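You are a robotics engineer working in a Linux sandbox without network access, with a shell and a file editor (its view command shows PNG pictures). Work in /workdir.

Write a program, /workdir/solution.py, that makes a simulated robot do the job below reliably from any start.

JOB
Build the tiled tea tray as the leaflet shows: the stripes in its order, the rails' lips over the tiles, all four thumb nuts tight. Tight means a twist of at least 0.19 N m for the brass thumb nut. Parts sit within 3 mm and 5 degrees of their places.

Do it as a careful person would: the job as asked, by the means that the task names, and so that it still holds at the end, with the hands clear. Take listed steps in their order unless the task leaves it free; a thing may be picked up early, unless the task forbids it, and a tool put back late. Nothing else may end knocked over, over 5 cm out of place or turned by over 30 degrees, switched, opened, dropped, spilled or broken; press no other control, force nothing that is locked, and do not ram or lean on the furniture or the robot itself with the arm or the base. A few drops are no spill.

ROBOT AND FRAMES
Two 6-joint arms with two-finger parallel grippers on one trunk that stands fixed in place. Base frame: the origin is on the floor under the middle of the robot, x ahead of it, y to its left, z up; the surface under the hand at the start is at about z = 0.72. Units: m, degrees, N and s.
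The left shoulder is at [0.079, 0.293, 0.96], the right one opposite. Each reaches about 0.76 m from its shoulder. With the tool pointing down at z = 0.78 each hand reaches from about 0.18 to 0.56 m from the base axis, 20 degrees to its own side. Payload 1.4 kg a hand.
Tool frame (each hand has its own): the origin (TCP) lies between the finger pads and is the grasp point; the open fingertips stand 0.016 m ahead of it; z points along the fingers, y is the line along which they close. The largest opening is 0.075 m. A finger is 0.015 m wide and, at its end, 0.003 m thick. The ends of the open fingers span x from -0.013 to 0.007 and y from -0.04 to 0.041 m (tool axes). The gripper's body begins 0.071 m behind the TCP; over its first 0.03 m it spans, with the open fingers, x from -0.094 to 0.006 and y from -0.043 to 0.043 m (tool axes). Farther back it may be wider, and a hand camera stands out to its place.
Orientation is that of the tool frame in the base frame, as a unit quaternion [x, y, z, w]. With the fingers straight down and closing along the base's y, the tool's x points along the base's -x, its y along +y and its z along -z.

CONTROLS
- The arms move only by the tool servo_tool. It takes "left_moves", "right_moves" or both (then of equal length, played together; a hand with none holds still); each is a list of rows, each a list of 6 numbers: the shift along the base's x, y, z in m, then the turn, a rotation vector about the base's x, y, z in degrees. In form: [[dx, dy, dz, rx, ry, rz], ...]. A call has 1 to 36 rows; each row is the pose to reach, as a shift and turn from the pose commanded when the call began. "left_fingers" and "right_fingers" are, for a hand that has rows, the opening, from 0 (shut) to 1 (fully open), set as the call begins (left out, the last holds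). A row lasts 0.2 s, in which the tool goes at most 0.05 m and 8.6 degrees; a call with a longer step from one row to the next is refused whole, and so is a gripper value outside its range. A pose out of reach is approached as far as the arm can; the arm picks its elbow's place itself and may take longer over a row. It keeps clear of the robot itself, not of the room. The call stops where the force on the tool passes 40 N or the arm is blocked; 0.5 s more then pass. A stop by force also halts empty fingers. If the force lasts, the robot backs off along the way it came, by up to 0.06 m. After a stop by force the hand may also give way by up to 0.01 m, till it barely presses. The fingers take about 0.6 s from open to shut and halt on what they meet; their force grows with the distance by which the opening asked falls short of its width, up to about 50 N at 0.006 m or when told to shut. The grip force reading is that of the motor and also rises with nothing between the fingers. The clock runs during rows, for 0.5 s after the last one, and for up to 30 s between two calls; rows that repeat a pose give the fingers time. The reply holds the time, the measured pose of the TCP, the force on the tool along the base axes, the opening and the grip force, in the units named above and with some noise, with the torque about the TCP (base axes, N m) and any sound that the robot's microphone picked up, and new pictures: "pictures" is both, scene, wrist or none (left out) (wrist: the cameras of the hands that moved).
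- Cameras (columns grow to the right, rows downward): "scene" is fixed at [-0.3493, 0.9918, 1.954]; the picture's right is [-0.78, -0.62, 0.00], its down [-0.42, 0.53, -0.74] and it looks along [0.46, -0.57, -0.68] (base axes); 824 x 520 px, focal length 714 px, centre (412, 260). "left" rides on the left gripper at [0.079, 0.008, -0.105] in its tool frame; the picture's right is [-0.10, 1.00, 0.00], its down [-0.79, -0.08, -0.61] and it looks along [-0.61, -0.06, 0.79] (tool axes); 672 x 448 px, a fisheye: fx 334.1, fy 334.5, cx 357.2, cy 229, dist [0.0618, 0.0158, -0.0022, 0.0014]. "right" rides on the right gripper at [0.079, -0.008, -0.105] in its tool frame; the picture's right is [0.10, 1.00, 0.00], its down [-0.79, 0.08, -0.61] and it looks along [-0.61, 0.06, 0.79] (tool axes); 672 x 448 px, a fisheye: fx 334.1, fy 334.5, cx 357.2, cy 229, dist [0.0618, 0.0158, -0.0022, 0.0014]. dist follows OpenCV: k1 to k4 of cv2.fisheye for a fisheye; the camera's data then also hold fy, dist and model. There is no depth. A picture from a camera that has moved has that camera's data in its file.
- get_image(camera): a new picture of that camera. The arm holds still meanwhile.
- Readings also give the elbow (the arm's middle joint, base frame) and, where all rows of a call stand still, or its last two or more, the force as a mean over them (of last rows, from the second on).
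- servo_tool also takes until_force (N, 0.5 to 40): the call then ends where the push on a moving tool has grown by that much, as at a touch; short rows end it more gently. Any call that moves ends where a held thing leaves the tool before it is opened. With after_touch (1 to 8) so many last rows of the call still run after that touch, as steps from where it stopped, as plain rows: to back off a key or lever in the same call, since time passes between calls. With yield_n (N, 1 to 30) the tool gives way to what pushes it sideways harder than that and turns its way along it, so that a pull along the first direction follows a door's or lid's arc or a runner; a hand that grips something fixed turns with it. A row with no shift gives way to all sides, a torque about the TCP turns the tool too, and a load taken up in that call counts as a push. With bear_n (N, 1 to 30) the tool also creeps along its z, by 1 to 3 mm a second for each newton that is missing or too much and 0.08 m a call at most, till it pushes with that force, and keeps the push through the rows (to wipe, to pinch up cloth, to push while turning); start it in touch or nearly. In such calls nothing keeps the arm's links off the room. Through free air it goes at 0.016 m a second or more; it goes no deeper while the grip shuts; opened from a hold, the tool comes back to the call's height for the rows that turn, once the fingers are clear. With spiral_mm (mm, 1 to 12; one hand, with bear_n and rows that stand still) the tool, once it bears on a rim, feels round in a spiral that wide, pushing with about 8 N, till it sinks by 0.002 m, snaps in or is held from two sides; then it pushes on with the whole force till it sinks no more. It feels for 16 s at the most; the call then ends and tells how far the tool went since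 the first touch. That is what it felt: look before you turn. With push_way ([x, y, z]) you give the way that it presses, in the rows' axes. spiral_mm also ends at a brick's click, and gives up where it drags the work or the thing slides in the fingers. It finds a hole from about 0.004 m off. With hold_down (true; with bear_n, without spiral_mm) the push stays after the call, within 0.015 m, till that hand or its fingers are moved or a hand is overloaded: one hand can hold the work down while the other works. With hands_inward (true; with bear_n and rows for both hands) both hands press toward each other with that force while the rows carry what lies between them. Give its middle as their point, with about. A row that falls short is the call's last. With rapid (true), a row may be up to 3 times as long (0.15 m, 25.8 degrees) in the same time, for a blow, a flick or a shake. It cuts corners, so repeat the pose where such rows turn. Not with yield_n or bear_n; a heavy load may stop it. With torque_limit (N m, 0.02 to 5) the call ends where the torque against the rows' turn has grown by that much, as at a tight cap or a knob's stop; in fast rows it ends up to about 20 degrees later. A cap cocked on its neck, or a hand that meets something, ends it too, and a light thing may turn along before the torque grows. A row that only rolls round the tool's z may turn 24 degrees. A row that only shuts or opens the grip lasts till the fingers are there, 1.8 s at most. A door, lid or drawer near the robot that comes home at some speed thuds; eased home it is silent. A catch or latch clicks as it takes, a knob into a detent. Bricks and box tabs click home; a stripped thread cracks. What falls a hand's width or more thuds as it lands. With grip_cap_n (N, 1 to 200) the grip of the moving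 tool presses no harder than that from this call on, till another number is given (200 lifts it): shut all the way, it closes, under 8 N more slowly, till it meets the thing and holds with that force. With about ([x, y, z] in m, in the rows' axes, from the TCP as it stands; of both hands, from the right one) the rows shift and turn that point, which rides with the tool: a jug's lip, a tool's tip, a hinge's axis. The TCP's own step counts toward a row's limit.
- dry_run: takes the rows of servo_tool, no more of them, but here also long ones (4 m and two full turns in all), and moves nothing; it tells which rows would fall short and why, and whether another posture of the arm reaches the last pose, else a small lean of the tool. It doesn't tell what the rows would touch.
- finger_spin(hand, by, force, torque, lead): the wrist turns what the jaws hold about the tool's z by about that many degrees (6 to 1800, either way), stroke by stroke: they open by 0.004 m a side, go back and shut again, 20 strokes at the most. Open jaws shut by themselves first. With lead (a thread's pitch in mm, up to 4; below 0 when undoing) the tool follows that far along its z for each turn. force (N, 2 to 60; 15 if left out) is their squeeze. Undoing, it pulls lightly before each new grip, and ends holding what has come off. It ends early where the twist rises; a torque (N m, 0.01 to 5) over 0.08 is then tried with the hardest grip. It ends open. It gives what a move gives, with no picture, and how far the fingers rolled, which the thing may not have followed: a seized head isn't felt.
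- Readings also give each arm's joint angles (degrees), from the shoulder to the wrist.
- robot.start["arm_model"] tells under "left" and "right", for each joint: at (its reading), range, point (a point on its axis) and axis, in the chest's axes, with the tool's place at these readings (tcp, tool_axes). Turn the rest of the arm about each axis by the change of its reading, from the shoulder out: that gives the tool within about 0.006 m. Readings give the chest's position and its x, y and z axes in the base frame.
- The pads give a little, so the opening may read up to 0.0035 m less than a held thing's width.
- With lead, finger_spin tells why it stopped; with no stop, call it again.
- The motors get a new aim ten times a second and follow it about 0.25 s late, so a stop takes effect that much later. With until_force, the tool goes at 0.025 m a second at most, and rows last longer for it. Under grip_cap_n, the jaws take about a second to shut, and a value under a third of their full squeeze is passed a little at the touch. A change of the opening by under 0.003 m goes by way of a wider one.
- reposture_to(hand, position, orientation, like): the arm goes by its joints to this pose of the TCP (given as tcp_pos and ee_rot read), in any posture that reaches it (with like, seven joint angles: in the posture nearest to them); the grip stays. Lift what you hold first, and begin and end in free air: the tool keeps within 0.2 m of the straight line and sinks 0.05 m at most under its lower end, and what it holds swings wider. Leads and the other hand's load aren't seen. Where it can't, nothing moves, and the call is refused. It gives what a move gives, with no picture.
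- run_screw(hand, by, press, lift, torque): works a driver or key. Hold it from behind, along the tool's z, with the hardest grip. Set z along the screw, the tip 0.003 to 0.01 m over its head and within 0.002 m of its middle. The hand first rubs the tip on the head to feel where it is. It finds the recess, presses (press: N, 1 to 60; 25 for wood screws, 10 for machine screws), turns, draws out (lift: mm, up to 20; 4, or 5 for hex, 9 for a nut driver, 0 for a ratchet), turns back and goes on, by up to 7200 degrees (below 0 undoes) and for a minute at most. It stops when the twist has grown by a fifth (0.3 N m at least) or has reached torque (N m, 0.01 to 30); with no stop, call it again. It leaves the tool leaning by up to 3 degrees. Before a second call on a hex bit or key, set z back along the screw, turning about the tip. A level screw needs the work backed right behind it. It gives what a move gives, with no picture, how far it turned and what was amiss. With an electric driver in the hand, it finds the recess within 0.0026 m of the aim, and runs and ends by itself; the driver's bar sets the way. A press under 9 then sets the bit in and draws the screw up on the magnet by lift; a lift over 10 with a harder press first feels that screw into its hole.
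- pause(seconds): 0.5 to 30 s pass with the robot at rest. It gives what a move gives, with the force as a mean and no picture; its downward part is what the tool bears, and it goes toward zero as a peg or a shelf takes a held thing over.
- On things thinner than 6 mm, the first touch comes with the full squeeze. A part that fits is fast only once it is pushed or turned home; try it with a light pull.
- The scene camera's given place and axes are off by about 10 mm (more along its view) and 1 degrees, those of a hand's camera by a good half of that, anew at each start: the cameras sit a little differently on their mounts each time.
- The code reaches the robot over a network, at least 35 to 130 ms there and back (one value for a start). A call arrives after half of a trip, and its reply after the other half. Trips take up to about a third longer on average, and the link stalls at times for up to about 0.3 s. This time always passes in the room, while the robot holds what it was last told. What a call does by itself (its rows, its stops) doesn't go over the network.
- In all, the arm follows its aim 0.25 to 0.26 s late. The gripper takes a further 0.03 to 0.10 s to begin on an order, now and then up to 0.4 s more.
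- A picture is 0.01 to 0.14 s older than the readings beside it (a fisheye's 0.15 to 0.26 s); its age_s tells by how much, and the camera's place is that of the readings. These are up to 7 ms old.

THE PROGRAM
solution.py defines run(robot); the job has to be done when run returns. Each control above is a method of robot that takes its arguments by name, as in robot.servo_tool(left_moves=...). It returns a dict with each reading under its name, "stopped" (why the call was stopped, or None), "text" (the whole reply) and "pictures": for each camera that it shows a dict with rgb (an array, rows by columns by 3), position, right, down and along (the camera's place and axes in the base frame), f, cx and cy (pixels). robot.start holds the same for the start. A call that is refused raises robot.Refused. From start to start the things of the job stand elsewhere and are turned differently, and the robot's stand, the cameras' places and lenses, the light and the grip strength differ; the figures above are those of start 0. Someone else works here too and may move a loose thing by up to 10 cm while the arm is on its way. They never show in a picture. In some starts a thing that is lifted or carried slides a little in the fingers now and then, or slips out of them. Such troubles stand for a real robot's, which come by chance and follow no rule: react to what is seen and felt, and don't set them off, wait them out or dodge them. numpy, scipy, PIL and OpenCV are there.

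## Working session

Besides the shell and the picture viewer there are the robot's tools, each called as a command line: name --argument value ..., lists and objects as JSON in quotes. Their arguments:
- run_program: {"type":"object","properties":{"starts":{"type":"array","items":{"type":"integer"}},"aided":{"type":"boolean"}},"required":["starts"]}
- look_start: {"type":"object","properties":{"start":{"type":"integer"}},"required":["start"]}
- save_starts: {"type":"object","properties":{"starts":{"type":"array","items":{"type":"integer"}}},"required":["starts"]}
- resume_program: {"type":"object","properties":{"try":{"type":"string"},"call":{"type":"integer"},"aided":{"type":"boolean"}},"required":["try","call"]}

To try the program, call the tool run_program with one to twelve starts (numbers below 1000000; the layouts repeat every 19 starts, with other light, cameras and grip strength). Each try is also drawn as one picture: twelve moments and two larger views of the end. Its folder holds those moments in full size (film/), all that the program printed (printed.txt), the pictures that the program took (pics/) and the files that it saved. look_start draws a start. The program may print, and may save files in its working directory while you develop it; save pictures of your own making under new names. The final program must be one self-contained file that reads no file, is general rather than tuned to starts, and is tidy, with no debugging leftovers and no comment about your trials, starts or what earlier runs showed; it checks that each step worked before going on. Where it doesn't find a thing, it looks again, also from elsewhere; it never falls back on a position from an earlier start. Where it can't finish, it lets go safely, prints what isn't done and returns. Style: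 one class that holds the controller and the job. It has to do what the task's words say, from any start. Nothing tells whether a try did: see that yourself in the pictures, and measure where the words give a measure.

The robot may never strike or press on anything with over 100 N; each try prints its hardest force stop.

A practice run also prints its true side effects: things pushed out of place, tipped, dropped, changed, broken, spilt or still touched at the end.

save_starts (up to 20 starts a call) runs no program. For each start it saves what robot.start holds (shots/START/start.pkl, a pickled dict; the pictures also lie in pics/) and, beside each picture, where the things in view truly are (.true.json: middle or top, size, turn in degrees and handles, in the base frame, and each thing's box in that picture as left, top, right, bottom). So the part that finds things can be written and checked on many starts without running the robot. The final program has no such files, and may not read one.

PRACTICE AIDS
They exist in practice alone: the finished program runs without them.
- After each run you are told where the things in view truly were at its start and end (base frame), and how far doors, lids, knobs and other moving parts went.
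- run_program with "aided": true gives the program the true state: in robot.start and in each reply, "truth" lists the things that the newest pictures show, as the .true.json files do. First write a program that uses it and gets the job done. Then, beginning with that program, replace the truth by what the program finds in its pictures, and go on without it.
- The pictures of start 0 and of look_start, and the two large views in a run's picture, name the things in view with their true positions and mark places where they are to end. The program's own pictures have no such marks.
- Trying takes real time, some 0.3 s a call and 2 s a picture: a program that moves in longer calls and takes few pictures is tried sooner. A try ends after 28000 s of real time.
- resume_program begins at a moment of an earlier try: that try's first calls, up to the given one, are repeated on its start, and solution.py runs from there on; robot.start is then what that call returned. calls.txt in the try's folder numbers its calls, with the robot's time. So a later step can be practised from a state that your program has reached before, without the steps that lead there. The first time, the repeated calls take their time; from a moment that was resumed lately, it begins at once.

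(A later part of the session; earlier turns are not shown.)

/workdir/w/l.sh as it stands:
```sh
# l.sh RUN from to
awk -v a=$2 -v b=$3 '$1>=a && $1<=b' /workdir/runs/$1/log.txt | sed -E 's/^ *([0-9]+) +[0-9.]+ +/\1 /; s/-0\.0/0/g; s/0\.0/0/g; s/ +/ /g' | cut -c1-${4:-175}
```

View /workdir/w/a.png

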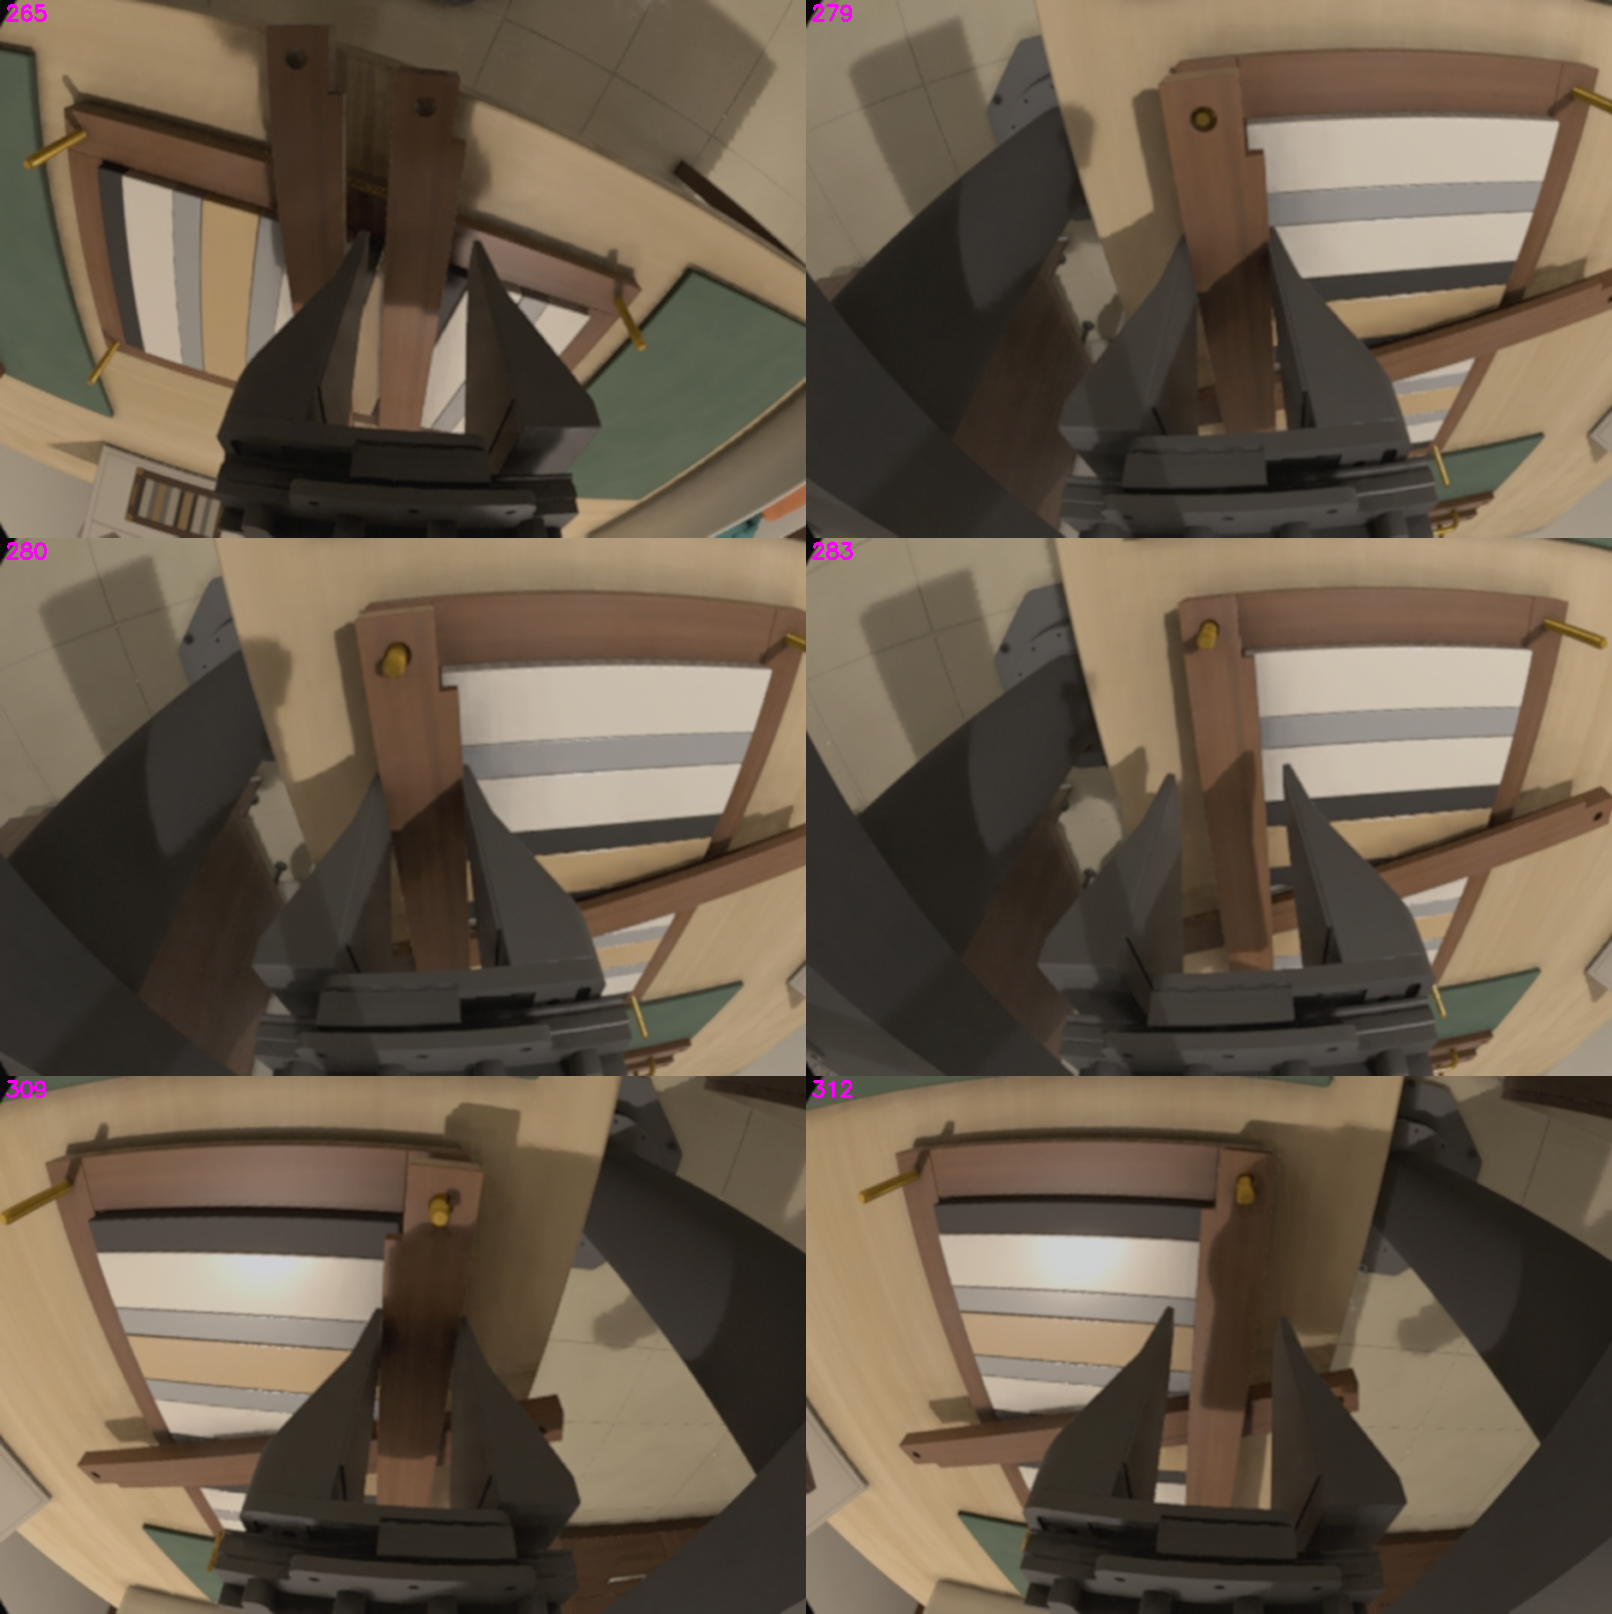

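```bash
cd /workdir; python w/v.py 017_start111 447:200,60,280,260 448:200,60,280,260 449:200,60,280,260 450:200,60,280,260 296:200,60,280,260 297:200,60,280,260 299:200,60,280,260 300:200,60,280,260 -s 1.4 -c 4 -n
```

```text
(no output)
```

View /workdir/w/a.png

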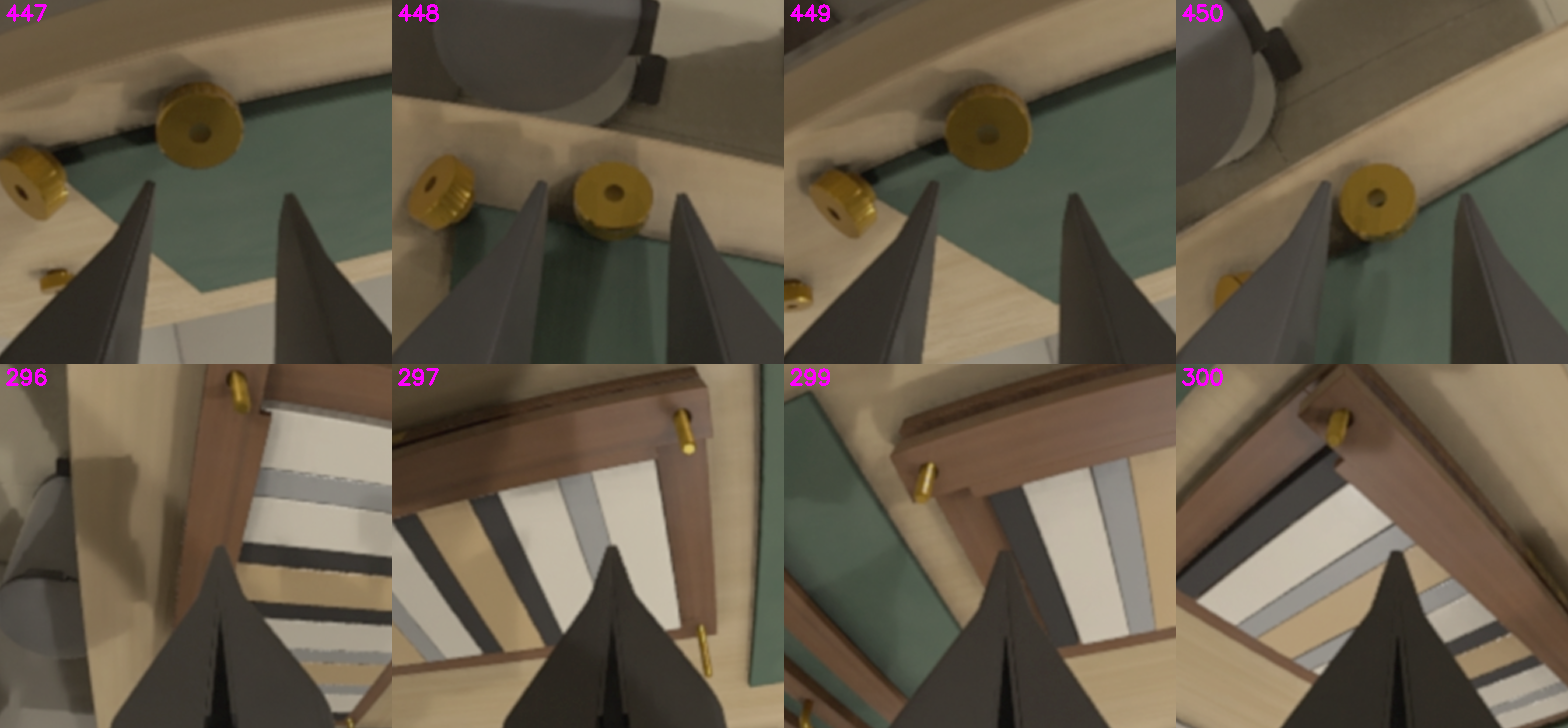

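```bash
cd /workdir; bash w/l.sh 017_start112 135 215 130 | grep -e PLAN -e TROUBLE -e gripped -e STEP -e scan -e RAKE -e PUSH; echo; bash w/l.sh 017_start112 538 720 150 | grep -v -e ' \. ' -e line_up -e firm -e ' look .*share [0-9.]*$' -e down -e 'wide reg' | head -90
```

```text
146 STEP 8 tile 8
146 RAKE tile-grey [690.9 186.1 720 -80] ease 16.56 [701.4 127.0 720 -80] [672.1 113.8 720 -51.4]
146 PUSH tile-grey left [678.7 255.1 730] [0.2 -1.0 0] 600 cost 2.75
155 scan [701.4 127.0 720] found tile-grey [699.7 127.3 719.7 -82.5] 0.80 missing []
155 RAKE tile-grey [699.7 127.3 719.7 -82.5] ease 17.94 [706.0 128.5 719.7 -76.8] [677.6 113.7 719.7 -48.2]
155 PUSH tile-grey left [698.9 71.7 729.6] [1.0 0.1 0] 12.00 cost 5.40
162 scan [706.0 128.5 720] found tile-grey [706.5 128.0 720.2 -77.0] 0.79 missing []
162 RAKE tile-grey [706.5 128.0 720.2 -77.0] ease 18.28 [678.0 113.3 720.2 -48.4]
162 PUSH tile-grey left [701.8 183.4 730.1] [-0.9 -0.4 0] 600 cost 4.74
172 scan [678.0 113.3 720] found tile-grey [676.0 111.7 720.3 -53.1] 0.75 missing []
173 PLAN tile-grey [676.5 112.1 720 -53.1] left cost 5.55 off -40.28 rot [0 -40 0] spot [463.2 -12.0 740 -11.9]
177 gripped tile-grey gap 14.80 of 16.00
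184 PLAN tile-grey [462.4 -10.5 740 -11.9] right cost 0.19 off -200 rot [0 0 0] spot None
189 gripped tile-grey gap 14.80 of 16.00
202 STEP 9 tile 9
204 PLAN tile-beige [578.6 293.3 728.0 0.5] left cost 1.38 off -54.41 rot [0 -16.0 0] spot None
208 gripped tile-beige gap 29.10 of 300

539 NUT 0.82 [0 0.1 0.5]
539 STEP 20 nut 3
541 look [0.3 1.0 0.6 0 0 0] fix [0.3 1.0 0.6 0 0 0] share 0.56 focus 0.61 [430.1 -494.7 720 0] tilt 00
541 PLAN nut [430.1 -494.7 720 0] right cost 00 off 00 rot [0 0 0] spot None
543 gripped nut gap 24.20 of 25.60
545 TROUBLE the right hand was stopped
549 scan [450.7 -391.9 720] found nut [446.3 -458.4 717.0 0] 0.60 missing []
550 look [-0.4 2.4 2.9 0.1 0 0.1] fix [-0.9 2.0 3.2 0 -0.1 0] share 0.53 focus 0.47 [445.7 -456.9 720 0] tilt 00
550 PLAN nut [445.7 -456.9 720 0] right cost 08 off 00 rot [0 0 0] spot None
554 gripped nut gap 24.80 of 25.60
556 look [0.5 -0.6 0.5 0.2 0.2 0.2] fix [0.5 -0.6 0.5 0.2 0.2 0.2] share 0.66 held 0.42 [0.9 -0.9 21.3] [0 -0.1 -60]
558 NUT reference -3.22 [-0.1 1.5 -3.2 0 1.0 0.2]
562 PECK nut aim [0 0 0.4] at [-1.1 -1.6 -1.3 0.3 -1.1 0.3] ends [-1.3] [False]
566 PECK nut aim [0.1 0.1 -0.2] at [-0.4 0.6 -6.9 0.3 1.6 -0.3] ends [-6.9] [ True]
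567 STROKE right 15 17
568 NUT 0.19 [0 0 6.8]
568 TROUBLE a nut has left its stud
572 scan [388.9 -169.2 720] found missing [('nut', None)]
573 look [0 0 0 0 0 0] fix [0 0 0 0 0 0] share None
574 look [0 0 0 0 0 0] fix [0 0 0 0 0 0] share None
574 scan [400.8 -345.8 720] found missing [('nut', None)]
575 look [0 0 0 0 0 0] fix [0 0 0 0 0 0] share None
576 look [0 0 0 0 0 0] fix [0 0 0 0 0 0] share None
576 scan [668.2 -101.2 720] found missing [('nut', None)]
577 look [0 0 0 0 0 0] fix [0 0 0 0 0 0] share None
578 look [0 0 0 0 0 0] fix [0 0 0 0 0 0] share None
578 scan [678.9 -300.9 720] found missing [('nut', None)]
580 look [-0.2 -0.6 -0.2 0 0 0] fix [-0.1 -0.9 0.2 0 0 0] share None
580 scan [526.5 -449.3 720] found missing [('nut', None)]
581 look [0 0 0 0 0 0] fix [0 0 0 0 0 0] share None
582 look [0 0 0 0 0 0] fix [0 0 0 0 0 0] share None
582 scan [538.0 -288.4 720] found missing [('nut', None)]
584 scan [397.5 -95.6 720] found nut [387.6 -168.4 756.8 0] 0.49 missing []
585 look [1.4 0.3 -0.5 0.3 0.1 0.4] fix [0.7 -0.4 0.7 0.1 0.3 0.2] share 0.67 focus 0.53 [392.3 -170 762.9 -2.4] tilt 39.91
587 look [-0.4 -1.4 -0.7 -0.1 0.2 -0.1] fix [-0.4 -1.4 -0.7 -0.1 0.2 -0.1] share 0.71 focus 0.32 [382.6 -164.3 759.0 0] tilt 00
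587 TROUBLE the nut is not where it was
592 scan [382.6 -164.3 720] found missing [('nut', None)]
593 look [0 0 0 0 0 0] fix [0 0 0 0 0 0] share None
594 look [0 0 0 0 0 0] fix [0 0 0 0 0 0] share None
594 scan [400.8 -345.8 720] found missing [('nut', None)]
595 look [0 0 0 0 0 0] fix [0 0 0 0 0 0] share None
596 look [0 0 0 0 0 0] fix [0 0 0 0 0 0] share None
596 scan [668.2 -101.2 720] found missing [('nut', None)]
597 look [0 0 0 0 0 0] fix [0 0 0 0 0 0] share None
598 look [0 0 0 0 0 0] fix [0 0 0 0 0 0] share None
598 scan [678.9 -300.9 720] found missing [('nut', None)]
600 look [0.3 0 -0.4 0.1 0 0] fix [0.4 0.1 0.1 0 0 0] share None
600 scan [526.5 -449.3 720] found missing [('nut', None)]
601 look [0 0 0 0 0 0] fix [0 0 0 0 0 0] share None
602 look [0 0 0 0 0 0] fix [0 0 0 0 0 0] share None
602 scan [538.0 -288.4 720] found missing [('nut', None)]
604 scan [397.5 -95.6 720] found missing [('nut', None)]
606 look [0 0 0 0 0 0] fix [0 0 0 0 0 0] share None
607 look [0 0 0 0 0 0] fix [0 0 0 0 0 0] share None
607 scan [365.7 313.2 720] found nut [586.8 124.6 732.7 71.9] 0.52 missing []
607 TROUBLE the nut is out of reach
610 look [0 0 0 0 0 0] fix [0 0 0 0 0 0] share None
611 look [0 0 0 0 0 0] fix [0 0 0 0 0 0] share None
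611 scan [586.8 124.6 720] found nut [347.2 112.3 723.1 1.1] 0.42 missing [('nut', None)]
613 look [0 0 0 0 0 0] fix [0 0 0 0 0 0] share None
614 look [0 0 0 0 0 0] fix [0 0 0 0 0 0] share None
614 scan [400.8 -345.8 720] found missing [('nut', None)]
615 look [0 0 0 0 0 0] fix [0 0 0 0 0 0] share None
616 look [0 0 0 0 0 0] fix [0 0 0 0 0 0] share None
616 scan [668.2 -101.2 720] found missing [('nut', None)]
617 look [0 0 0 0 0 0] fix [0 0 0 0 0 0] share None
618 look [0 0 0 0 0 0] fix [0 0 0 0 0 0] share None
618 scan [678.9 -300.9 720] found missing [('nut', None)]
620 look [0.4 0.1 -0.3 0 0 0] fix [0.3 -0.1 0.2 0 0 0] share None
620 scan [526.5 -449.3 720] found missing [('nut', None)]
621 look [0 0 0 0 0 0] fix [0 0 0 0 0 0] share None
622 look [0 0 0 0 0 0] fix [0 0 0 0 0 0] share None
622 scan [538.0 -288.4 720] found missing [('nut', None)]
624 scan [397.5 -95.6 720] found missing [('nut', None)]
626 look [0 0 0 0 0 0] fix [0 0 0 0 0 0] share None
627 look [0 0 0 0 0 0] fix [0 0 0 0 0 0] share None
627 scan [365.7 313.2 720] found nut [588.0 123.8 731.8 71.4] 0.47 missing [('nut', None)]
628 look [0 0 0 0 0 0] fix [0 0 0 0 0 0] share None
629 look [0 0 0 0 0 0] fix [0 0 0 0 0 0] share None
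629 scan [657.5 98.5 720] found missing [('nut', None)]
630 look [0 0 0 0 0 0] fix [0 0 0 0 0 0] share None
631 look [0 0 0 0 0 0] fix [0 0 0 0 0 0] share None
631 scan [646.9 298.2 720] found missing [('nut', None)]
632 look [0 0 0 0 0 0] fix [0 0 0 0 0 0] share None
633 look [0 0 0 0 0 0] fix [0 0 0 0 0 0] share None
633 scan [479.7 429.5 720] found missing [('nut', None)]
634 look [0 0 0 0 0 0] fix [0 0 0 0 0 0] share None
635 look [0 0 0 0 0 0] fix [0 0 0 0 0 0] share None
635 scan [508.2 270.8 720] found missing [('nut', None)]
637 scan [389.0 64.1 720] found missing [('nut', None)]
```

```bash
cd /workdir; python w/v.py 017_start112 541:200,60,280,260 550:200,60,280,260 556:200,60,280,260 558:200,60,280,260 562:200,60,280,260 566:200,60,280,260 568:200,60,280,260 571:200,60,280,260 585:200,60,280,260 587:200,60,280,260 591:200,60,280,260 592:200,60,280,260 -s 1.4 -c 4 -n; bash w/l.sh 017_start112 542 546 190 | grep -e ' \. ' ;  bash w/l.sh 017_start112 556 568 190 | grep -e firm -e ' \. '
```

```text
542 . r [428.5 -505.2 739.7 -27.2] lag [-0.6 -0.4 -0.1 -0.1 -0.2 0.3] F [-0.8 0.6 1.0] Mz 03 G 0 gap 36.3 
543 . r [428.7 -505.0 739.7 -27.2] lag [-0.4 -0.2 -0.1 -0.1 -0.2 0.3] F [-0.2 1.9 0.8] Mz 03 G 50 gap 24.2 
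544 . r [428.5 -504.6 753.3 -27.2] lag [-0.2 0.3 -1.4 0 0 0] F [-0.2 0.1 -2.1] Mz 00 G 50 gap 24.2 
545 . r [453.2 -398.4 829.7 -13.4] lag [0 0 0 0 0 0] F [-0.6 0.2 -1.0] Mz 00 G 36 gap 0 stopped in row 8 (right hand): the held thing left the tool; the commanded pose is now the measured on
546 . r [451.5 -399.0 829.2 -13.5] lag [-1.7 -0.6 -0.5 0.2 0.4 -0.1] F [-1.6 0.2 -0.4] Mz 01 G 0 gap 7.8 
556 . r [395.2 -167.0 810.8 20.5] lag [-0.7 0 1.0 -0.1 -0.1 -0.1] F [-1.5 -1.8 0.4] Mz 03 G 50 gap 24.8 PIC 
557 . r [392.4 -160.8 796.4 20.7] lag [-1.4 0 0.3 -0.2 0.4 0.3] F [-2.2 -0.9 0.5] Mz 03 G 50 gap 24.8 PIC 
557 firm [0.8 -1.0 0 0 0 -0.2] fix [1.2 -1.5 0.5 0.2 0.2 0.1] share 0.66 held 0.49 [0.2 -1.0 21.4] [0.5 -0.9 -60]
558 . r [392.2 -161.0 788.6 20.5] lag [-0.7 -0.5 1.0 -0.4 0.1 0] F [2.4 2.2 2.1] Mz 02 G 50 gap 24.8 PIC 
558 firm [-0.5 1.0 0.1 -0.1 0 0.2] fix [0.7 -0.5 0.6 0 0.2 0.3] share 0.65 held 0.47 [0.1 -1.1 21.2] [0.7 -1.3 -60]
559 . r [392.7 -162.1 794.1 20.4] lag [-0.9 -0.4 -1.7 -0.3 0.2 0.1] F [4.1 2.1 -1.6] Mz 06 G 50 gap 24.8 
560 . r [394.5 -167.3 793.1 20.4] lag [-0.7 -0.5 -0.2 -0.3 0.1 -0.3] F [0.4 0.4 -0.9] Mz 01 G 50 gap 24.8 PIC 
560 firm [-0.4 0.6 -0.1 0 0 -0.2] fix [0.4 0 0.5 0 0.2 0.1] share 0.66 held 0.52 [-0.2 -1.0 21.2] [2.0 -3.6 -60]
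561 . r [395.7 -167.9 792.6 20.8] lag [-0.3 -0.9 -0.9 -0.4 0.1 -0.1] F [4.4 2.1 -3.0] Mz 03 G 50 gap 24.8 PIC 
561 firm [-0.4 0 -0.5 -0.1 0 0.1] fix [0 0 0 -0.1 0.2 0.2] share 0.67 held 0.53 [0.3 -1.0 21.2] [0.5 -0.8 -60]
562 . r [395.8 -167.3 787.0 20.9] lag [-0.1 -0.2 5.1 0.1 0.3 0.1] F [-1.9 -1.5 12.6] Mz 02 G 50 gap 24.8 PIC 
562 firm [1.5 -1.4 1.5 0.3 -0.1 -0.2] fix [1.5 -1.3 1.6 0.3 0.1 0] share 0.67 held 0.52 [0.7 -1.0 21.2] [0.1 -0.1 -60]
563 . r [392.8 -165.8 791.0 20.5] lag [-1.4 -0.6 -1.3 0.3 0.2 0.1] F [0.8 -1.0 -1.5] Mz 00 G 50 gap 24.8 PIC 
563 firm [-0.7 -0.3 -1.6 -0.2 0.2 0] fix [0.8 -1.6 0 0 0.3 0] share 0.67 held 0.50 [1.0 -0.8 21.2] [-0.1 0.2 -60]
564 . r [396.3 -164.5 793.2 20.3] lag [0.3 -0.4 -1.4 0.2 0 0] F [-1.7 0.2 -0.2] Mz 01 G 51 gap 24.8 PIC 
564 firm [0.3 0.4 0.5 0.1 -0.1 -0.1] fix [1.1 -1.3 0.5 0.2 0.2 -0.1] share 0.68 held 0.50 [1.3 -0.9 21.0] [0 0.1 -60]
565 . r [395.3 -164.5 794.1 20.3] lag [0.4 -0.3 -0.6 0 0.2 -0.2] F [0.1 0.3 -1.0] Mz 00 G 50 gap 24.8 PIC 
565 firm [0.1 -0.2 0 0 0 0.1] fix [1.2 -1.5 0.4 0.2 0.2 0] share 0.67 held 0.51 [1.1 -1.0 21.1] [-0.1 0.3 -60]
566 . r [394.5 -165.6 782.3 20.3] lag [-0.1 -1.0 0.9 -0.2 0.3 -0.2] F [0.1 0.1 0.7] Mz 00 G 50 gap 24.8 PIC 
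566 firm [-0.2 0.2 0 0 0 0.1] fix [1.0 -1.2 0.5 0.1 0.2 0] share 0.67 held 0.56 [0.2 -1.1 21.0] [0.5 -0.9 -60]
567 . r [394.3 -165.8 782.1 20.3] lag [-0.3 -1.2 0.7 -0.2 0.4 -0.2] F [-0.3 0 1.9] Mz 00 G 0 gap 37.0 
568 . r [390.6 -168.3 807.4 24.3] lag [0 -1.2 1.4 -0.4 0.3 0] F [-0.5 -0.5 1.2] Mz 02 G 0 gap 37.0 PIC 
```

View /workdir/w/a.png

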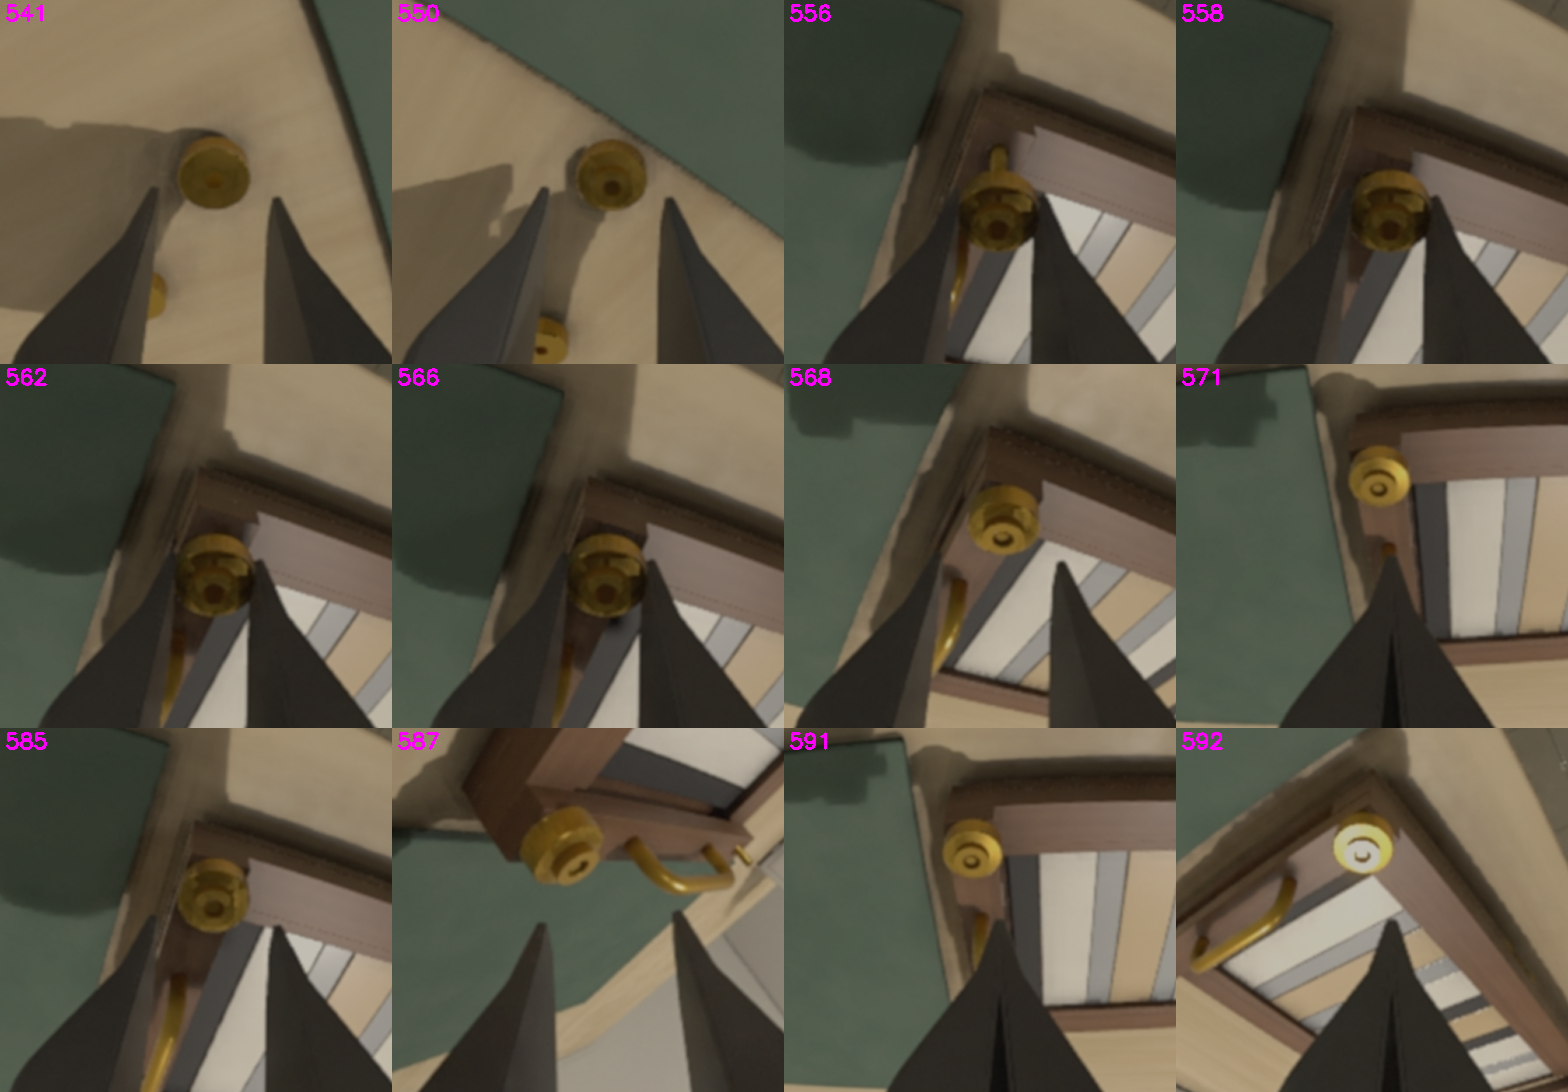

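```bash
cd /workdir; F() { bash w/l.sh $1 $2 $3 150 | grep -e PLAN -e TROUBLE -e gripped -e STEP -e 'found [a-z]*-' -e RAKE -e PUSH -e stopped -e focus | sed -E 's/look \[.*\] share/sh/' | head -$4; }; echo 113; F 017_start113 108 260 44; echo 117; F 017_start117 190 270 30
```

```text
113
114 sh 0.71 focus 0.91 [376.1 38.1 730 1.7] tilt 00
114 STEP 6 tile 6
115 sh 0.73 focus 0.67 [339.0 254.7 728.0 0.7] tilt 00
115 PLAN tile-black [339.0 254.7 728.0 0.7] left cost 0.14 off -200 rot [0 0 0] spot None
118 gripped tile-black gap 15.10 of 16.00
120 . l [340.6 184.0 815.0 1.0] lag [0 0 0 0 0 0] F [4.6 -1.9 -1.5] Mz 04 G 38 gap 0 stopped in row 7 (left hand): the held thing left the tool; the c
120 TROUBLE the left hand was stopped
126 scan [286.4 334.7 720] found tile-black [326.8 252.6 727.4 2.2] 0.78 missing []
127 sh 0.75 focus 0.69 [326.5 252.6 728.0 2.0] tilt 00
127 PLAN tile-black [326.5 252.6 728.0 2.0] left cost 0.14 off -200 rot [0 0 0] spot None
130 gripped tile-black gap 14.80 of 16.00
132 . l [300.3 250.4 763.9 1.9] lag [0 0 0 0 0 0] F [-0.2 -0.7 2.0] Mz 02 G 40 gap 0 stopped in row 1 (left hand): the held thing left the tool; the c
132 TROUBLE the left hand was stopped
136 scan [326.9 254.5 720] found tile-black [325.1 252.8 728.4 1.7] 0.81 missing []
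137 sh 0.74 focus 0.69 [325.4 253.0 728.0 1.6] tilt 00
137 PLAN tile-black [325.4 253.0 728.0 1.6] left cost 0.14 off -200 rot [0 0 0] spot None
140 gripped tile-black gap 15.10 of 16.00
150 sh 0.74 focus 0.71 [376.9 15.6 730 1.9] tilt 00
150 STEP 7 tile 7
151 sh 0.62 focus 05 [498.8 250.1 728.0 1.0] tilt 00
151 TROUBLE the tile is not where it was
155 scan [498.8 250.1 720] found tile-white [465.3 257.4 728.7 1.3] 0.84 missing []
156 sh 0.86 focus 0.92 [466.0 257.6 728.0 1.2] tilt 00
156 PLAN tile-white [466.0 257.6 728.0 1.2] left cost 0.41 off -400 rot [0 0 0] spot None
161 gripped tile-white gap 28.80 of 300
172 sh 0.65 focus 0.89 [377.9 -7.8 730 1.8] tilt 00
172 STEP 8 tile 8
173 sh 0.60 focus 0.85 [542.7 373.1 728.0 3.1] tilt 00
173 PLAN tile-grey [542.7 373.1 728.0 3.1] left cost 0.16 off -200 rot [0 0 0] spot None
175 gripped tile-grey gap 15.10 of 16.00
187 sh 0.74 focus 0.91 [378.4 -31.8 730 1.6] tilt 00
187 STEP 9 tile 9
188 sh 0.54 focus 0.18 [495.4 295.5 728.0 -0.5] tilt 00
188 TROUBLE the tile is not where it was
196 scan [573.4 113.5 720] found tile-beige [493.9 290.2 727.8 -0.3] 0.43 missing [('tile', 'beige')]
209 scan [579.6 -86.4 720] found tile-beige [830.6 -270.6 720.4 89.7] 0.45 missing [('tile', 'beige')]
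215 scan [445.3 -270.7 720] found tile-beige [311.2 -192.4 725.4 177.9] 0.46 missing [('tile', 'beige')]
230 scan [427.9 289.1 720] found tile-beige [497.2 448.8 719.2 -178.8] 0.41 missing [('tile', 'beige')]
237 scan [579.6 -86.4 720] found tile-beige [830.4 -270.2 720.5 89.5] 0.46 missing [('tile', 'beige')]
243 scan [445.3 -270.7 720] found tile-beige [316.5 -194.5 727.8 -178.8] 0.46 missing [('tile', 'beige')]
245 TROUBLE the tile is out of reach
249 scan [830.4 -270.2 720] found tile-beige [785.2 -79.9 720.3 20.7] 0.52 missing [('tile', 'beige')]
117
190 sh 0.73 focus 0.87 [429.8 -20.2 730 1.0] tilt 00
190 STEP 10 tile 10
191 sh 0.79 focus 0.88 [655.8 310.9 720 -80.8] tilt 00
191 PLAN tile-grey [655.8 310.9 720 -80.8] left cost 6.33 off -50.94 rot [13.9 -1.7 -13.9] spot [428.0 41.7 740 -29.0]
196 gripped tile-grey gap 15.70 of 16.00
198 . l [570.6 263.8 812.0 -71.8] lag [0 0 0 0 0 0] F [-3.3 0.2 -0.1] Mz 04 G 41 gap 0.3 stopped in row 8 (left hand): the held thing left the tool; t
198 TROUBLE the left hand was stopped
202 scan [588.7 210.7 720] found tile-grey [663.1 336.3 719.5 107.8] 0.70 missing []
203 sh 0.72 focus 0.85 [662.9 335.5 720 108.3] tilt 00
203 PLAN tile-grey [662.9 335.5 720 108.3] left cost 8.25 off -41.82 rot [13.7 -3.4 -27.9] spot [428.0 41.7 740 -29.0]
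208 gripped tile-grey gap 00 of 16.00
208 TROUBLE the fingers missed the tile
212 scan [662.9 335.5 720] found tile-grey [680.5 334.6 719.7 105.7] 0.76 missing []
212 RAKE tile-grey [680.5 334.6 719.7 105.7] ease 11.42 [667.9 329.6 719.7 117.7]
212 PUSH tile-grey left [673.2 389.7 729.7] [-1.0 -0.3 0] 25.00 cost 2.25
213 sh 0.79 focus 0.80 [680.5 334.8 720 105.8] tilt 00
220 scan [667.9 329.6 720] found tile-grey [666.2 330.2 719.9 115.6] 0.71 missing []
221 sh 0.75 focus 0.78 [665.8 330.4 720 115.8] tilt 00
221 PLAN tile-grey [665.8 330.4 720 115.8] left cost 5.06 off -44.41 rot [13.9 -15.9 -2.0] spot [428.0 41.7 740 -29.0]
226 gripped tile-grey gap 15.40 of 16.00
231 sh 0.69 focus 0.76 [428.2 39.9 740 150.5] tilt 00
232 sh 0.70 focus 0.83 [428.4 40.1 740 150.5] tilt 00
232 PLAN tile-grey [428.4 40.1 740 150.5] left cost 0.30 off -22.23 rot [0 -8.0 0] spot None
235 gripped tile-grey gap 14.80 of 16.00
237 . l [412.4 6.1 813.7 -13.5] lag [0 0 0 0 0 0] F [7.3 -5.1 -2.0] Mz 05 G 41 gap 0 stopped in row 7 (left hand): the held thing left the tool; the c
237 TROUBLE the left hand was stopped
249 scan [622.5 345.3 720] found tile-grey [425.7 128.4 739.9 0.8] 0.63 missing []
250 sh 0.67 focus 0.44 [424.1 128.2 740 0.4] tilt 00
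250 PLAN tile-grey [424.1 128.2 740 0.4] left cost 0.34 off -22.23 rot [0 -8.0 0] spot None
255 gripped tile-grey gap 00 of 16.00
```

```bash
cd /workdir; F() { bash w/l.sh $1 $2 $3 150 | grep -e PLAN -e TROUBLE -e gripped -e STEP -e 'found [a-z]*-' -e 'found nut' -e RAKE -e PUSH -e stopped -e focus | sed -E 's/look \[.*\] share/sh/' | head -$4; }; echo 114; F 017_start114 160 400 24; echo 116; F 017_start116 415 671 24; echo 115;  F 017_start115 125 245 50 | grep -v -e focus
```

```text
114
162 sh 0.69 focus 0.71 [420.2 -98.9 730 0] tilt 00
162 STEP 9 tile 9
164 scan [661.4 247.6 720] found tile-grey [533.0 355.7 728.0 1.1] 0.77 tile-beige [662.1 246.1 719.6 84.9] 0.61 missing [('tile', 'black')]
165 sh 0.76 focus 0.82 [536.0 188.4 728.0 1.1] tilt 00
165 PLAN tile-white [536.0 188.4 728.0 1.1] left cost 1.45 off -54.41 rot [0 -16.0 0] spot None
169 gripped tile-white gap 28.90 of 300
174 sh 0.67 focus 0.68 [452.1 16.8 740 -29.7] tilt 00
174 TROUBLE the tile is out of reach
178 scan [661.8 246.5 720] found tile-beige [662.2 246.0 719.7 84.9] 0.55 missing [('tile', 'beige'), ('tile', 'black')]
180 scan [338.9 269.9 720] found tile-black [377.4 353.4 727.8 1.0] 0.67 missing [('tile', 'beige')]
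182 scan [619.5 40.6 720] found tile-beige [662.6 246.8 719.9 85.2] 0.57 missing [('tile', 'beige')]
184 scan [619.0 240.6 720] found tile-beige [662.4 245.7 719.8 84.9] 0.51 missing [('tile', 'beige')]
186 scan [458.6 380.2 720] found tile-beige [288.3 200.7 719.7 90.9] 0.49 missing [('tile', 'beige')]
188 scan [479.1 220.2 720] found tile-beige [663.0 246.1 719.8 84.8] 0.42 missing [('tile', 'beige')]
195 scan [620.1 -159.4 720] found tile-beige [816.9 -65.4 720.4 12.9] 0.45 missing [('tile', 'beige')]
203 scan [350 -140.1 720] found tile-beige [284.9 -329.6 719.8 90.2] 0.53 missing [('tile', 'beige')]
206 scan [662.6 246.8 720] found tile-beige [662.4 246.5 720 85.0] 0.54 missing [('tile', 'beige')]
208 scan [338.9 269.9 720] found tile-beige [338.6 114.4 719.0 0.7] 0.54 missing [('tile', 'beige')]
210 scan [619.5 40.6 720] found tile-beige [662.7 247.1 719.5 85.5] 0.56 missing [('tile', 'beige')]
212 scan [619.0 240.6 720] found tile-beige [662.6 245.9 719.9 85.0] 0.54 missing [('tile', 'beige')]
214 scan [458.6 380.2 720] found tile-beige [288.2 201.7 719.6 90.8] 0.50 missing [('tile', 'beige')]
216 scan [479.1 220.2 720] found tile-beige [662.8 246.0 720 84.9] 0.41 missing [('tile', 'beige')]
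223 scan [620.1 -159.4 720] found tile-beige [813.4 -46.1 720.2 14.7] 0.48 missing [('tile', 'beige')]
231 scan [350 -140.1 720] found tile-beige [284.7 -327.6 719.8 90.1] 0.49 missing [('tile', 'beige')]
116
419 scan [361.2 -30.9 720] found nut [424.2 53.1 756.5 0] 0.41 missing [('nut', None), ('nut', None)]
424 scan [617.7 167.9 720] found nut [426.3 57.6 757.7 0] 0.56 missing [('nut', None)]
425 sh 0.69 focus 0.18 [435.2 50.7 745.0 -4.5] tilt 33.19
425 TROUBLE the nut is not where it was
442 scan [361.2 -30.9 720] found nut [424.1 53.2 756.5 0] 0.41 missing [('nut', None), ('nut', None)]
470 scan [361.2 -30.9 720] found nut [424.2 53.1 756.5 0] 0.42 missing [('nut', None), ('nut', None)]
475 scan [617.7 167.9 720] found nut [432.5 62.7 765.2 -56.2] 0.61 missing [('nut', None)]
476 sh 0.67 focus 0.25 [420.7 57.3 753.0 61.9] tilt 86.36
476 TROUBLE the nut is not where it was
498 scan [617.7 167.9 720] found nut [425.6 73.6 772.3 15.7] 0.55 missing [('nut', None)]
500 sh 0.73 focus 0.28 [418.5 49.8 746.1 -7.8] tilt 47.59
500 TROUBLE the nut is not where it was
531 TROUBLE a nut is not to be found
546 scan [505.1 -221.1 720] found nut [428.9 42.6 751.1 48.5] 0.28 missing [('nut', None), ('nut', None), ('nut', None)]
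553 scan [617.7 167.9 720] found nut [429.6 52.0 756.4 -57.8] 0.32 missing [('nut', None), ('nut', None), ('nut', None)]
563 sh 0.63 focus 0.35 [423.6 48.0 740 0] tilt 00
577 scan [505.1 -221.1 720] found nut [428.8 39.3 751.7 49.0] 0.28 missing [('nut', None), ('nut', None), ('nut', None)]
584 scan [617.7 167.9 720] found nut [429.3 50.9 755.9 -57.2] 0.31 missing [('nut', None), ('nut', None), ('nut', None)]
594 sh 0.64 focus 0.43 [423.5 48.0 740 0] tilt 00
608 scan [505.1 -221.1 720] found nut [429.3 38.9 752.6 47.5] 0.29 missing [('nut', None), ('nut', None), ('nut', None)]
615 scan [617.7 167.9 720] found nut [424.5 54.2 755.7 -0.2] 0.34 missing [('nut', None), ('nut', None), ('nut', None)]
621 scan [465.3 337.5 720] found nut [415.2 50.2 757.6 125.3] 0.30 missing [('nut', None), ('nut', None), ('nut', None)]
624 sh 0.69 focus 0.20 [430 48.1 742.8 -0.2] tilt 15.07
624 TROUBLE the nut is not where it was
115
129 gripped tile-white gap 29.50 of 300
131 . r [563.2 -69.7 815.1 -49.6] lag [0 0 0 0 0 0] F [0.9 0.9 0.5] Mz 01 G 35 gap 0 stopped in row 6 (right hand): the held thing left the tool; the 
131 TROUBLE the right hand was stopped
135 scan [581.4 -59.8 720] found tile-white [584.5 -38.9 728.4 139.4] 0.93 missing []
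136 PLAN tile-white [584.8 -39.1 728.0 139.4] right cost 3.10 off -36.51 rot [6.9 -24.0 -1.5] spot [411.2 -355.0 740 -10.7]
141 gripped tile-white gap 29.30 of 300
147 PLAN tile-white [410.7 -355.0 740 169.1] right cost 06 off -200 rot [0 0 0] spot None
149 gripped tile-white gap 29.10 of 300
160 STEP 8 tile 8
161 PLAN tile-grey [530.1 -104.5 728.0 -40.8] right cost 0.35 off -200 rot [0 0 0] spot None
164 gripped tile-grey gap 15.00 of 16.00
176 STEP 9 tile 9
177 PLAN tile-beige [653.0 -201.7 728.0 -40.9] right cost 2.90 off -36.51 rot [6.9 -24.0 -1.5] spot [394.9 -374.0 740 -10.7]
182 gripped tile-beige gap 29.50 of 300
188 PLAN tile-beige [392.2 -375.6 740 -10.4] right cost 03 off -200 rot [0 0 0] spot None
192 gripped tile-beige gap 29.10 of 300
205 STEP 10 tile 10
205 RAKE tile-white [706.1 -140.5 728.0 -41.1] ease 14.31 [642.0 -84.7 728.0 -41.1]
205 PUSH tile-white right [758.8 -186.5 738.0] [-0.8 0.7 0] 85.00 cost 7.64
214 scan [642.0 -84.7 720] found tile-white [646.3 -86.4 728.3 -42.5] 0.93 missing []
215 PLAN tile-white [646.4 -85.8 728.0 -42.1] right cost 8.44 off -6.71 rot [14.5 -29.6 25.3] spot [411.2 -355.0 740 -10.7]
220 gripped tile-white gap 29.90 of 300
225 RAKE tile-grey [733.5 -109.9 728.0 -41.2] ease 12.79 [729.4 -115.0 728.0 -35.5] [720 -134.4 728.0 -16.4]
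225 PUSH tile-grey right [697.4 -67.7 738.0] [-0.7 -0.7 0] 12.00 cost 4.51
234 scan [729.4 -115.0 720] found tile-grey [754.4 -89.6 720.5 142.5] 0.93 missing []
234 TROUBLE the tile is out of reach
238 scan [754.4 -89.6 720] found tile-grey [754.2 -88.9 720.6 142.4] 0.86 missing []
238 TROUBLE the tile is out of reach
242 scan [754.2 -88.9 720] found tile-grey [755.7 -88.6 720.1 142.6] 0.78 missing []
242 TROUBLE the tile is out of reach
```

```bash
cd /workdir; python w/v.py 017_start113 156 188 191 192 017_start117 240 241 250 017_start116 400 425 -s 0.8 -c 3 -n; bash w/l.sh 017_start113 156 163 190;  bash w/l.sh 017_start117 203 208 190; bash w/l.sh 017_start116 345 404 150 | grep -e PLAN -e STEP -e focus -e scan
```

```text
156 . l [419.8 251.2 773.5 0.9] lag [1.0 0.6 0.3 0.1 0 -0.1] F [-0.2 0.4 1.1] Mz 00 G 0 gap 41.5 PIC 
156 look [0.7 0.4 -1.6 0.2 -0.1 -0.1] fix [0.6 0.1 0.1 0.1 0.2 0] share 0.86 focus 0.92 [466.0 257.6 728.0 1.2] tilt 00
156 PLAN tile-white [466.0 257.6 728.0 1.2] left cost 0.41 off -400 rot [0 0 0] spot None
157 . l [417.8 251.2 752.8 1.1] lag [-0.9 1.0 4.5 0.1 -0.2 0] F [3.8 -0.9 14.1] Mz 03 G 0 gap 41.5 
158 . l [417.6 250.8 752.3 1.0] lag [-1.8 1.4 7.6 0.3 0.5 -0.1] F [-1.2 -0.2 18.5] Mz 05 G 0 gap 41.5 
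159 . l [417.6 251.5 752.1 1.1] lag [-2.7 2.5 10.5 0.6 1.1 -0.1] F [0.7 -0.6 21.4] Mz 08 G 0 gap 41.5 
160 . l [415.9 252.4 750.6 1.0] lag [-5.3 4.4 11.9 1.6 1.5 -0.2] F [2.4 0 26.7] Mz 06 G 0 gap 41.5 
161 . l [417.3 251.2 748.7 1.1] lag [-3.9 3.2 10 1.3 1.0 -0.1] F [0.8 -0.1 21.5] Mz 02 G 52 gap 28.8 
161 gripped tile-white gap 28.80 of 300
162 . l [417.2 251.5 760.6 1.0] lag [-0.3 0.2 -3.1 0.1 -0.1 -0.1] F [0.4 -0.5 -3.4] Mz 03 G 52 gap 28.8 
163 . l [326.8 -9.9 778.4 1.9] lag [-0.7 0.9 1.2 0.1 0 0.1] F [-0.6 -0.2 0.7] Mz 00 G 52 gap 28.8 PIC 
163 look [0.7 -1.3 -0.2 0.1 0.1 -0.1] fix [0.7 -1.3 -0.2 0.1 0.1 -0.1] share 0.65 held 0.70 [-40.4 -0.1 22.6] [0 -0.6 0]
203 . l [648.1 382.1 761.2 -99.8] lag [1.2 0.7 0.6 -0.1 -0.2 0.1] F [-5.5 -1.6 0.8] Mz 03 G 0 gap 27.2 PIC 
203 look [0.5 -0.5 -0.3 -0.2 -0.1 0.2] fix [0.5 -0.5 -0.3 -0.2 -0.1 0.2] share 0.72 focus 0.85 [662.9 335.5 720 108.3] tilt 00
203 PLAN tile-grey [662.9 335.5 720 108.3] left cost 8.25 off -41.82 rot [13.7 -3.4 -27.9] spot [428.0 41.7 740 -29.0]
204 . l [646.7 382.9 744.3 -99.5] lag [0.8 2.1 8.7 0.9 -0.1 0] F [0.6 -1.1 12.1] Mz 01 G 0 gap 27.2 
205 . l [646.9 383.6 742.3 -99.2] lag [1.6 4.4 13.7 1.7 -0.3 0.4] F [-10 -2.7 17.3] Mz 00 G 1 gap 27.4 
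206 . l [647.6 383.4 741.7 -99.3] lag [3.1 6.4 18.5 2.4 -0.7 0.6] F [0 -2.4 22.0] Mz 0.18 G 0 gap 27.0 
207 . l [647.5 383.5 740.4 -99.4] lag [4.3 8.5 22.2 3.1 -0.8 0.7] F [-6.7 -1.8 24.8] Mz 04 G 0 gap 27.0 
208 . l [651.5 385.7 738.7 -99.2] lag [8.3 10.7 20.5 3.6 -1.8 0.9] F [-6.6 -1.3 20.7] Mz 01 G 44 gap 0 
208 gripped tile-grey gap 00 of 16.00
208 TROUBLE the fingers missed the tile
392 STEP 19 nut 2
394 look [0.6 0.8 -0.5 0 0 0] fix [0.6 0.8 -0.5 0 0 0] share 0.67 focus 0.78 [379.3 -445.6 720 0] tilt 00
394 PLAN nut [379.3 -445.6 720 0] right cost 0.16 off -2.23 rot [0 -8.0 0] spot [425.3 53.9 740 -85.9]
402 look [-0.2 0.2 -0.7 -0.1 0.1 0.1] fix [-0.5 -0.2 -0.8 0 0.1 0.2] share 0.70 focus 0.52 [415.7 46.8 768.4 -70.4] tilt 103.52
404 look [1.1 0.1 -1.2 0.2 -0.4 0.1] fix [1.1 0.1 -1.2 0.2 -0.4 0.1] share 0.67 focus 0.40 [424.6 55.4 757.7 0] tilt 00Traceback (most recent call last):
  File "/workdir/w/v.py", line 24, in <module>
    else: im=cv2.resize(list(R[n][2]['pictures'].values())[0]['rgb'][...,::-1],None,fx=scale,fy=scale,interpolation=cv2.INTER_CUBIC)
                        ~~~~~~~~~~~~~~~~~~~~~~~~~~~~~~~~~~^^^
IndexError: list index out of range
```

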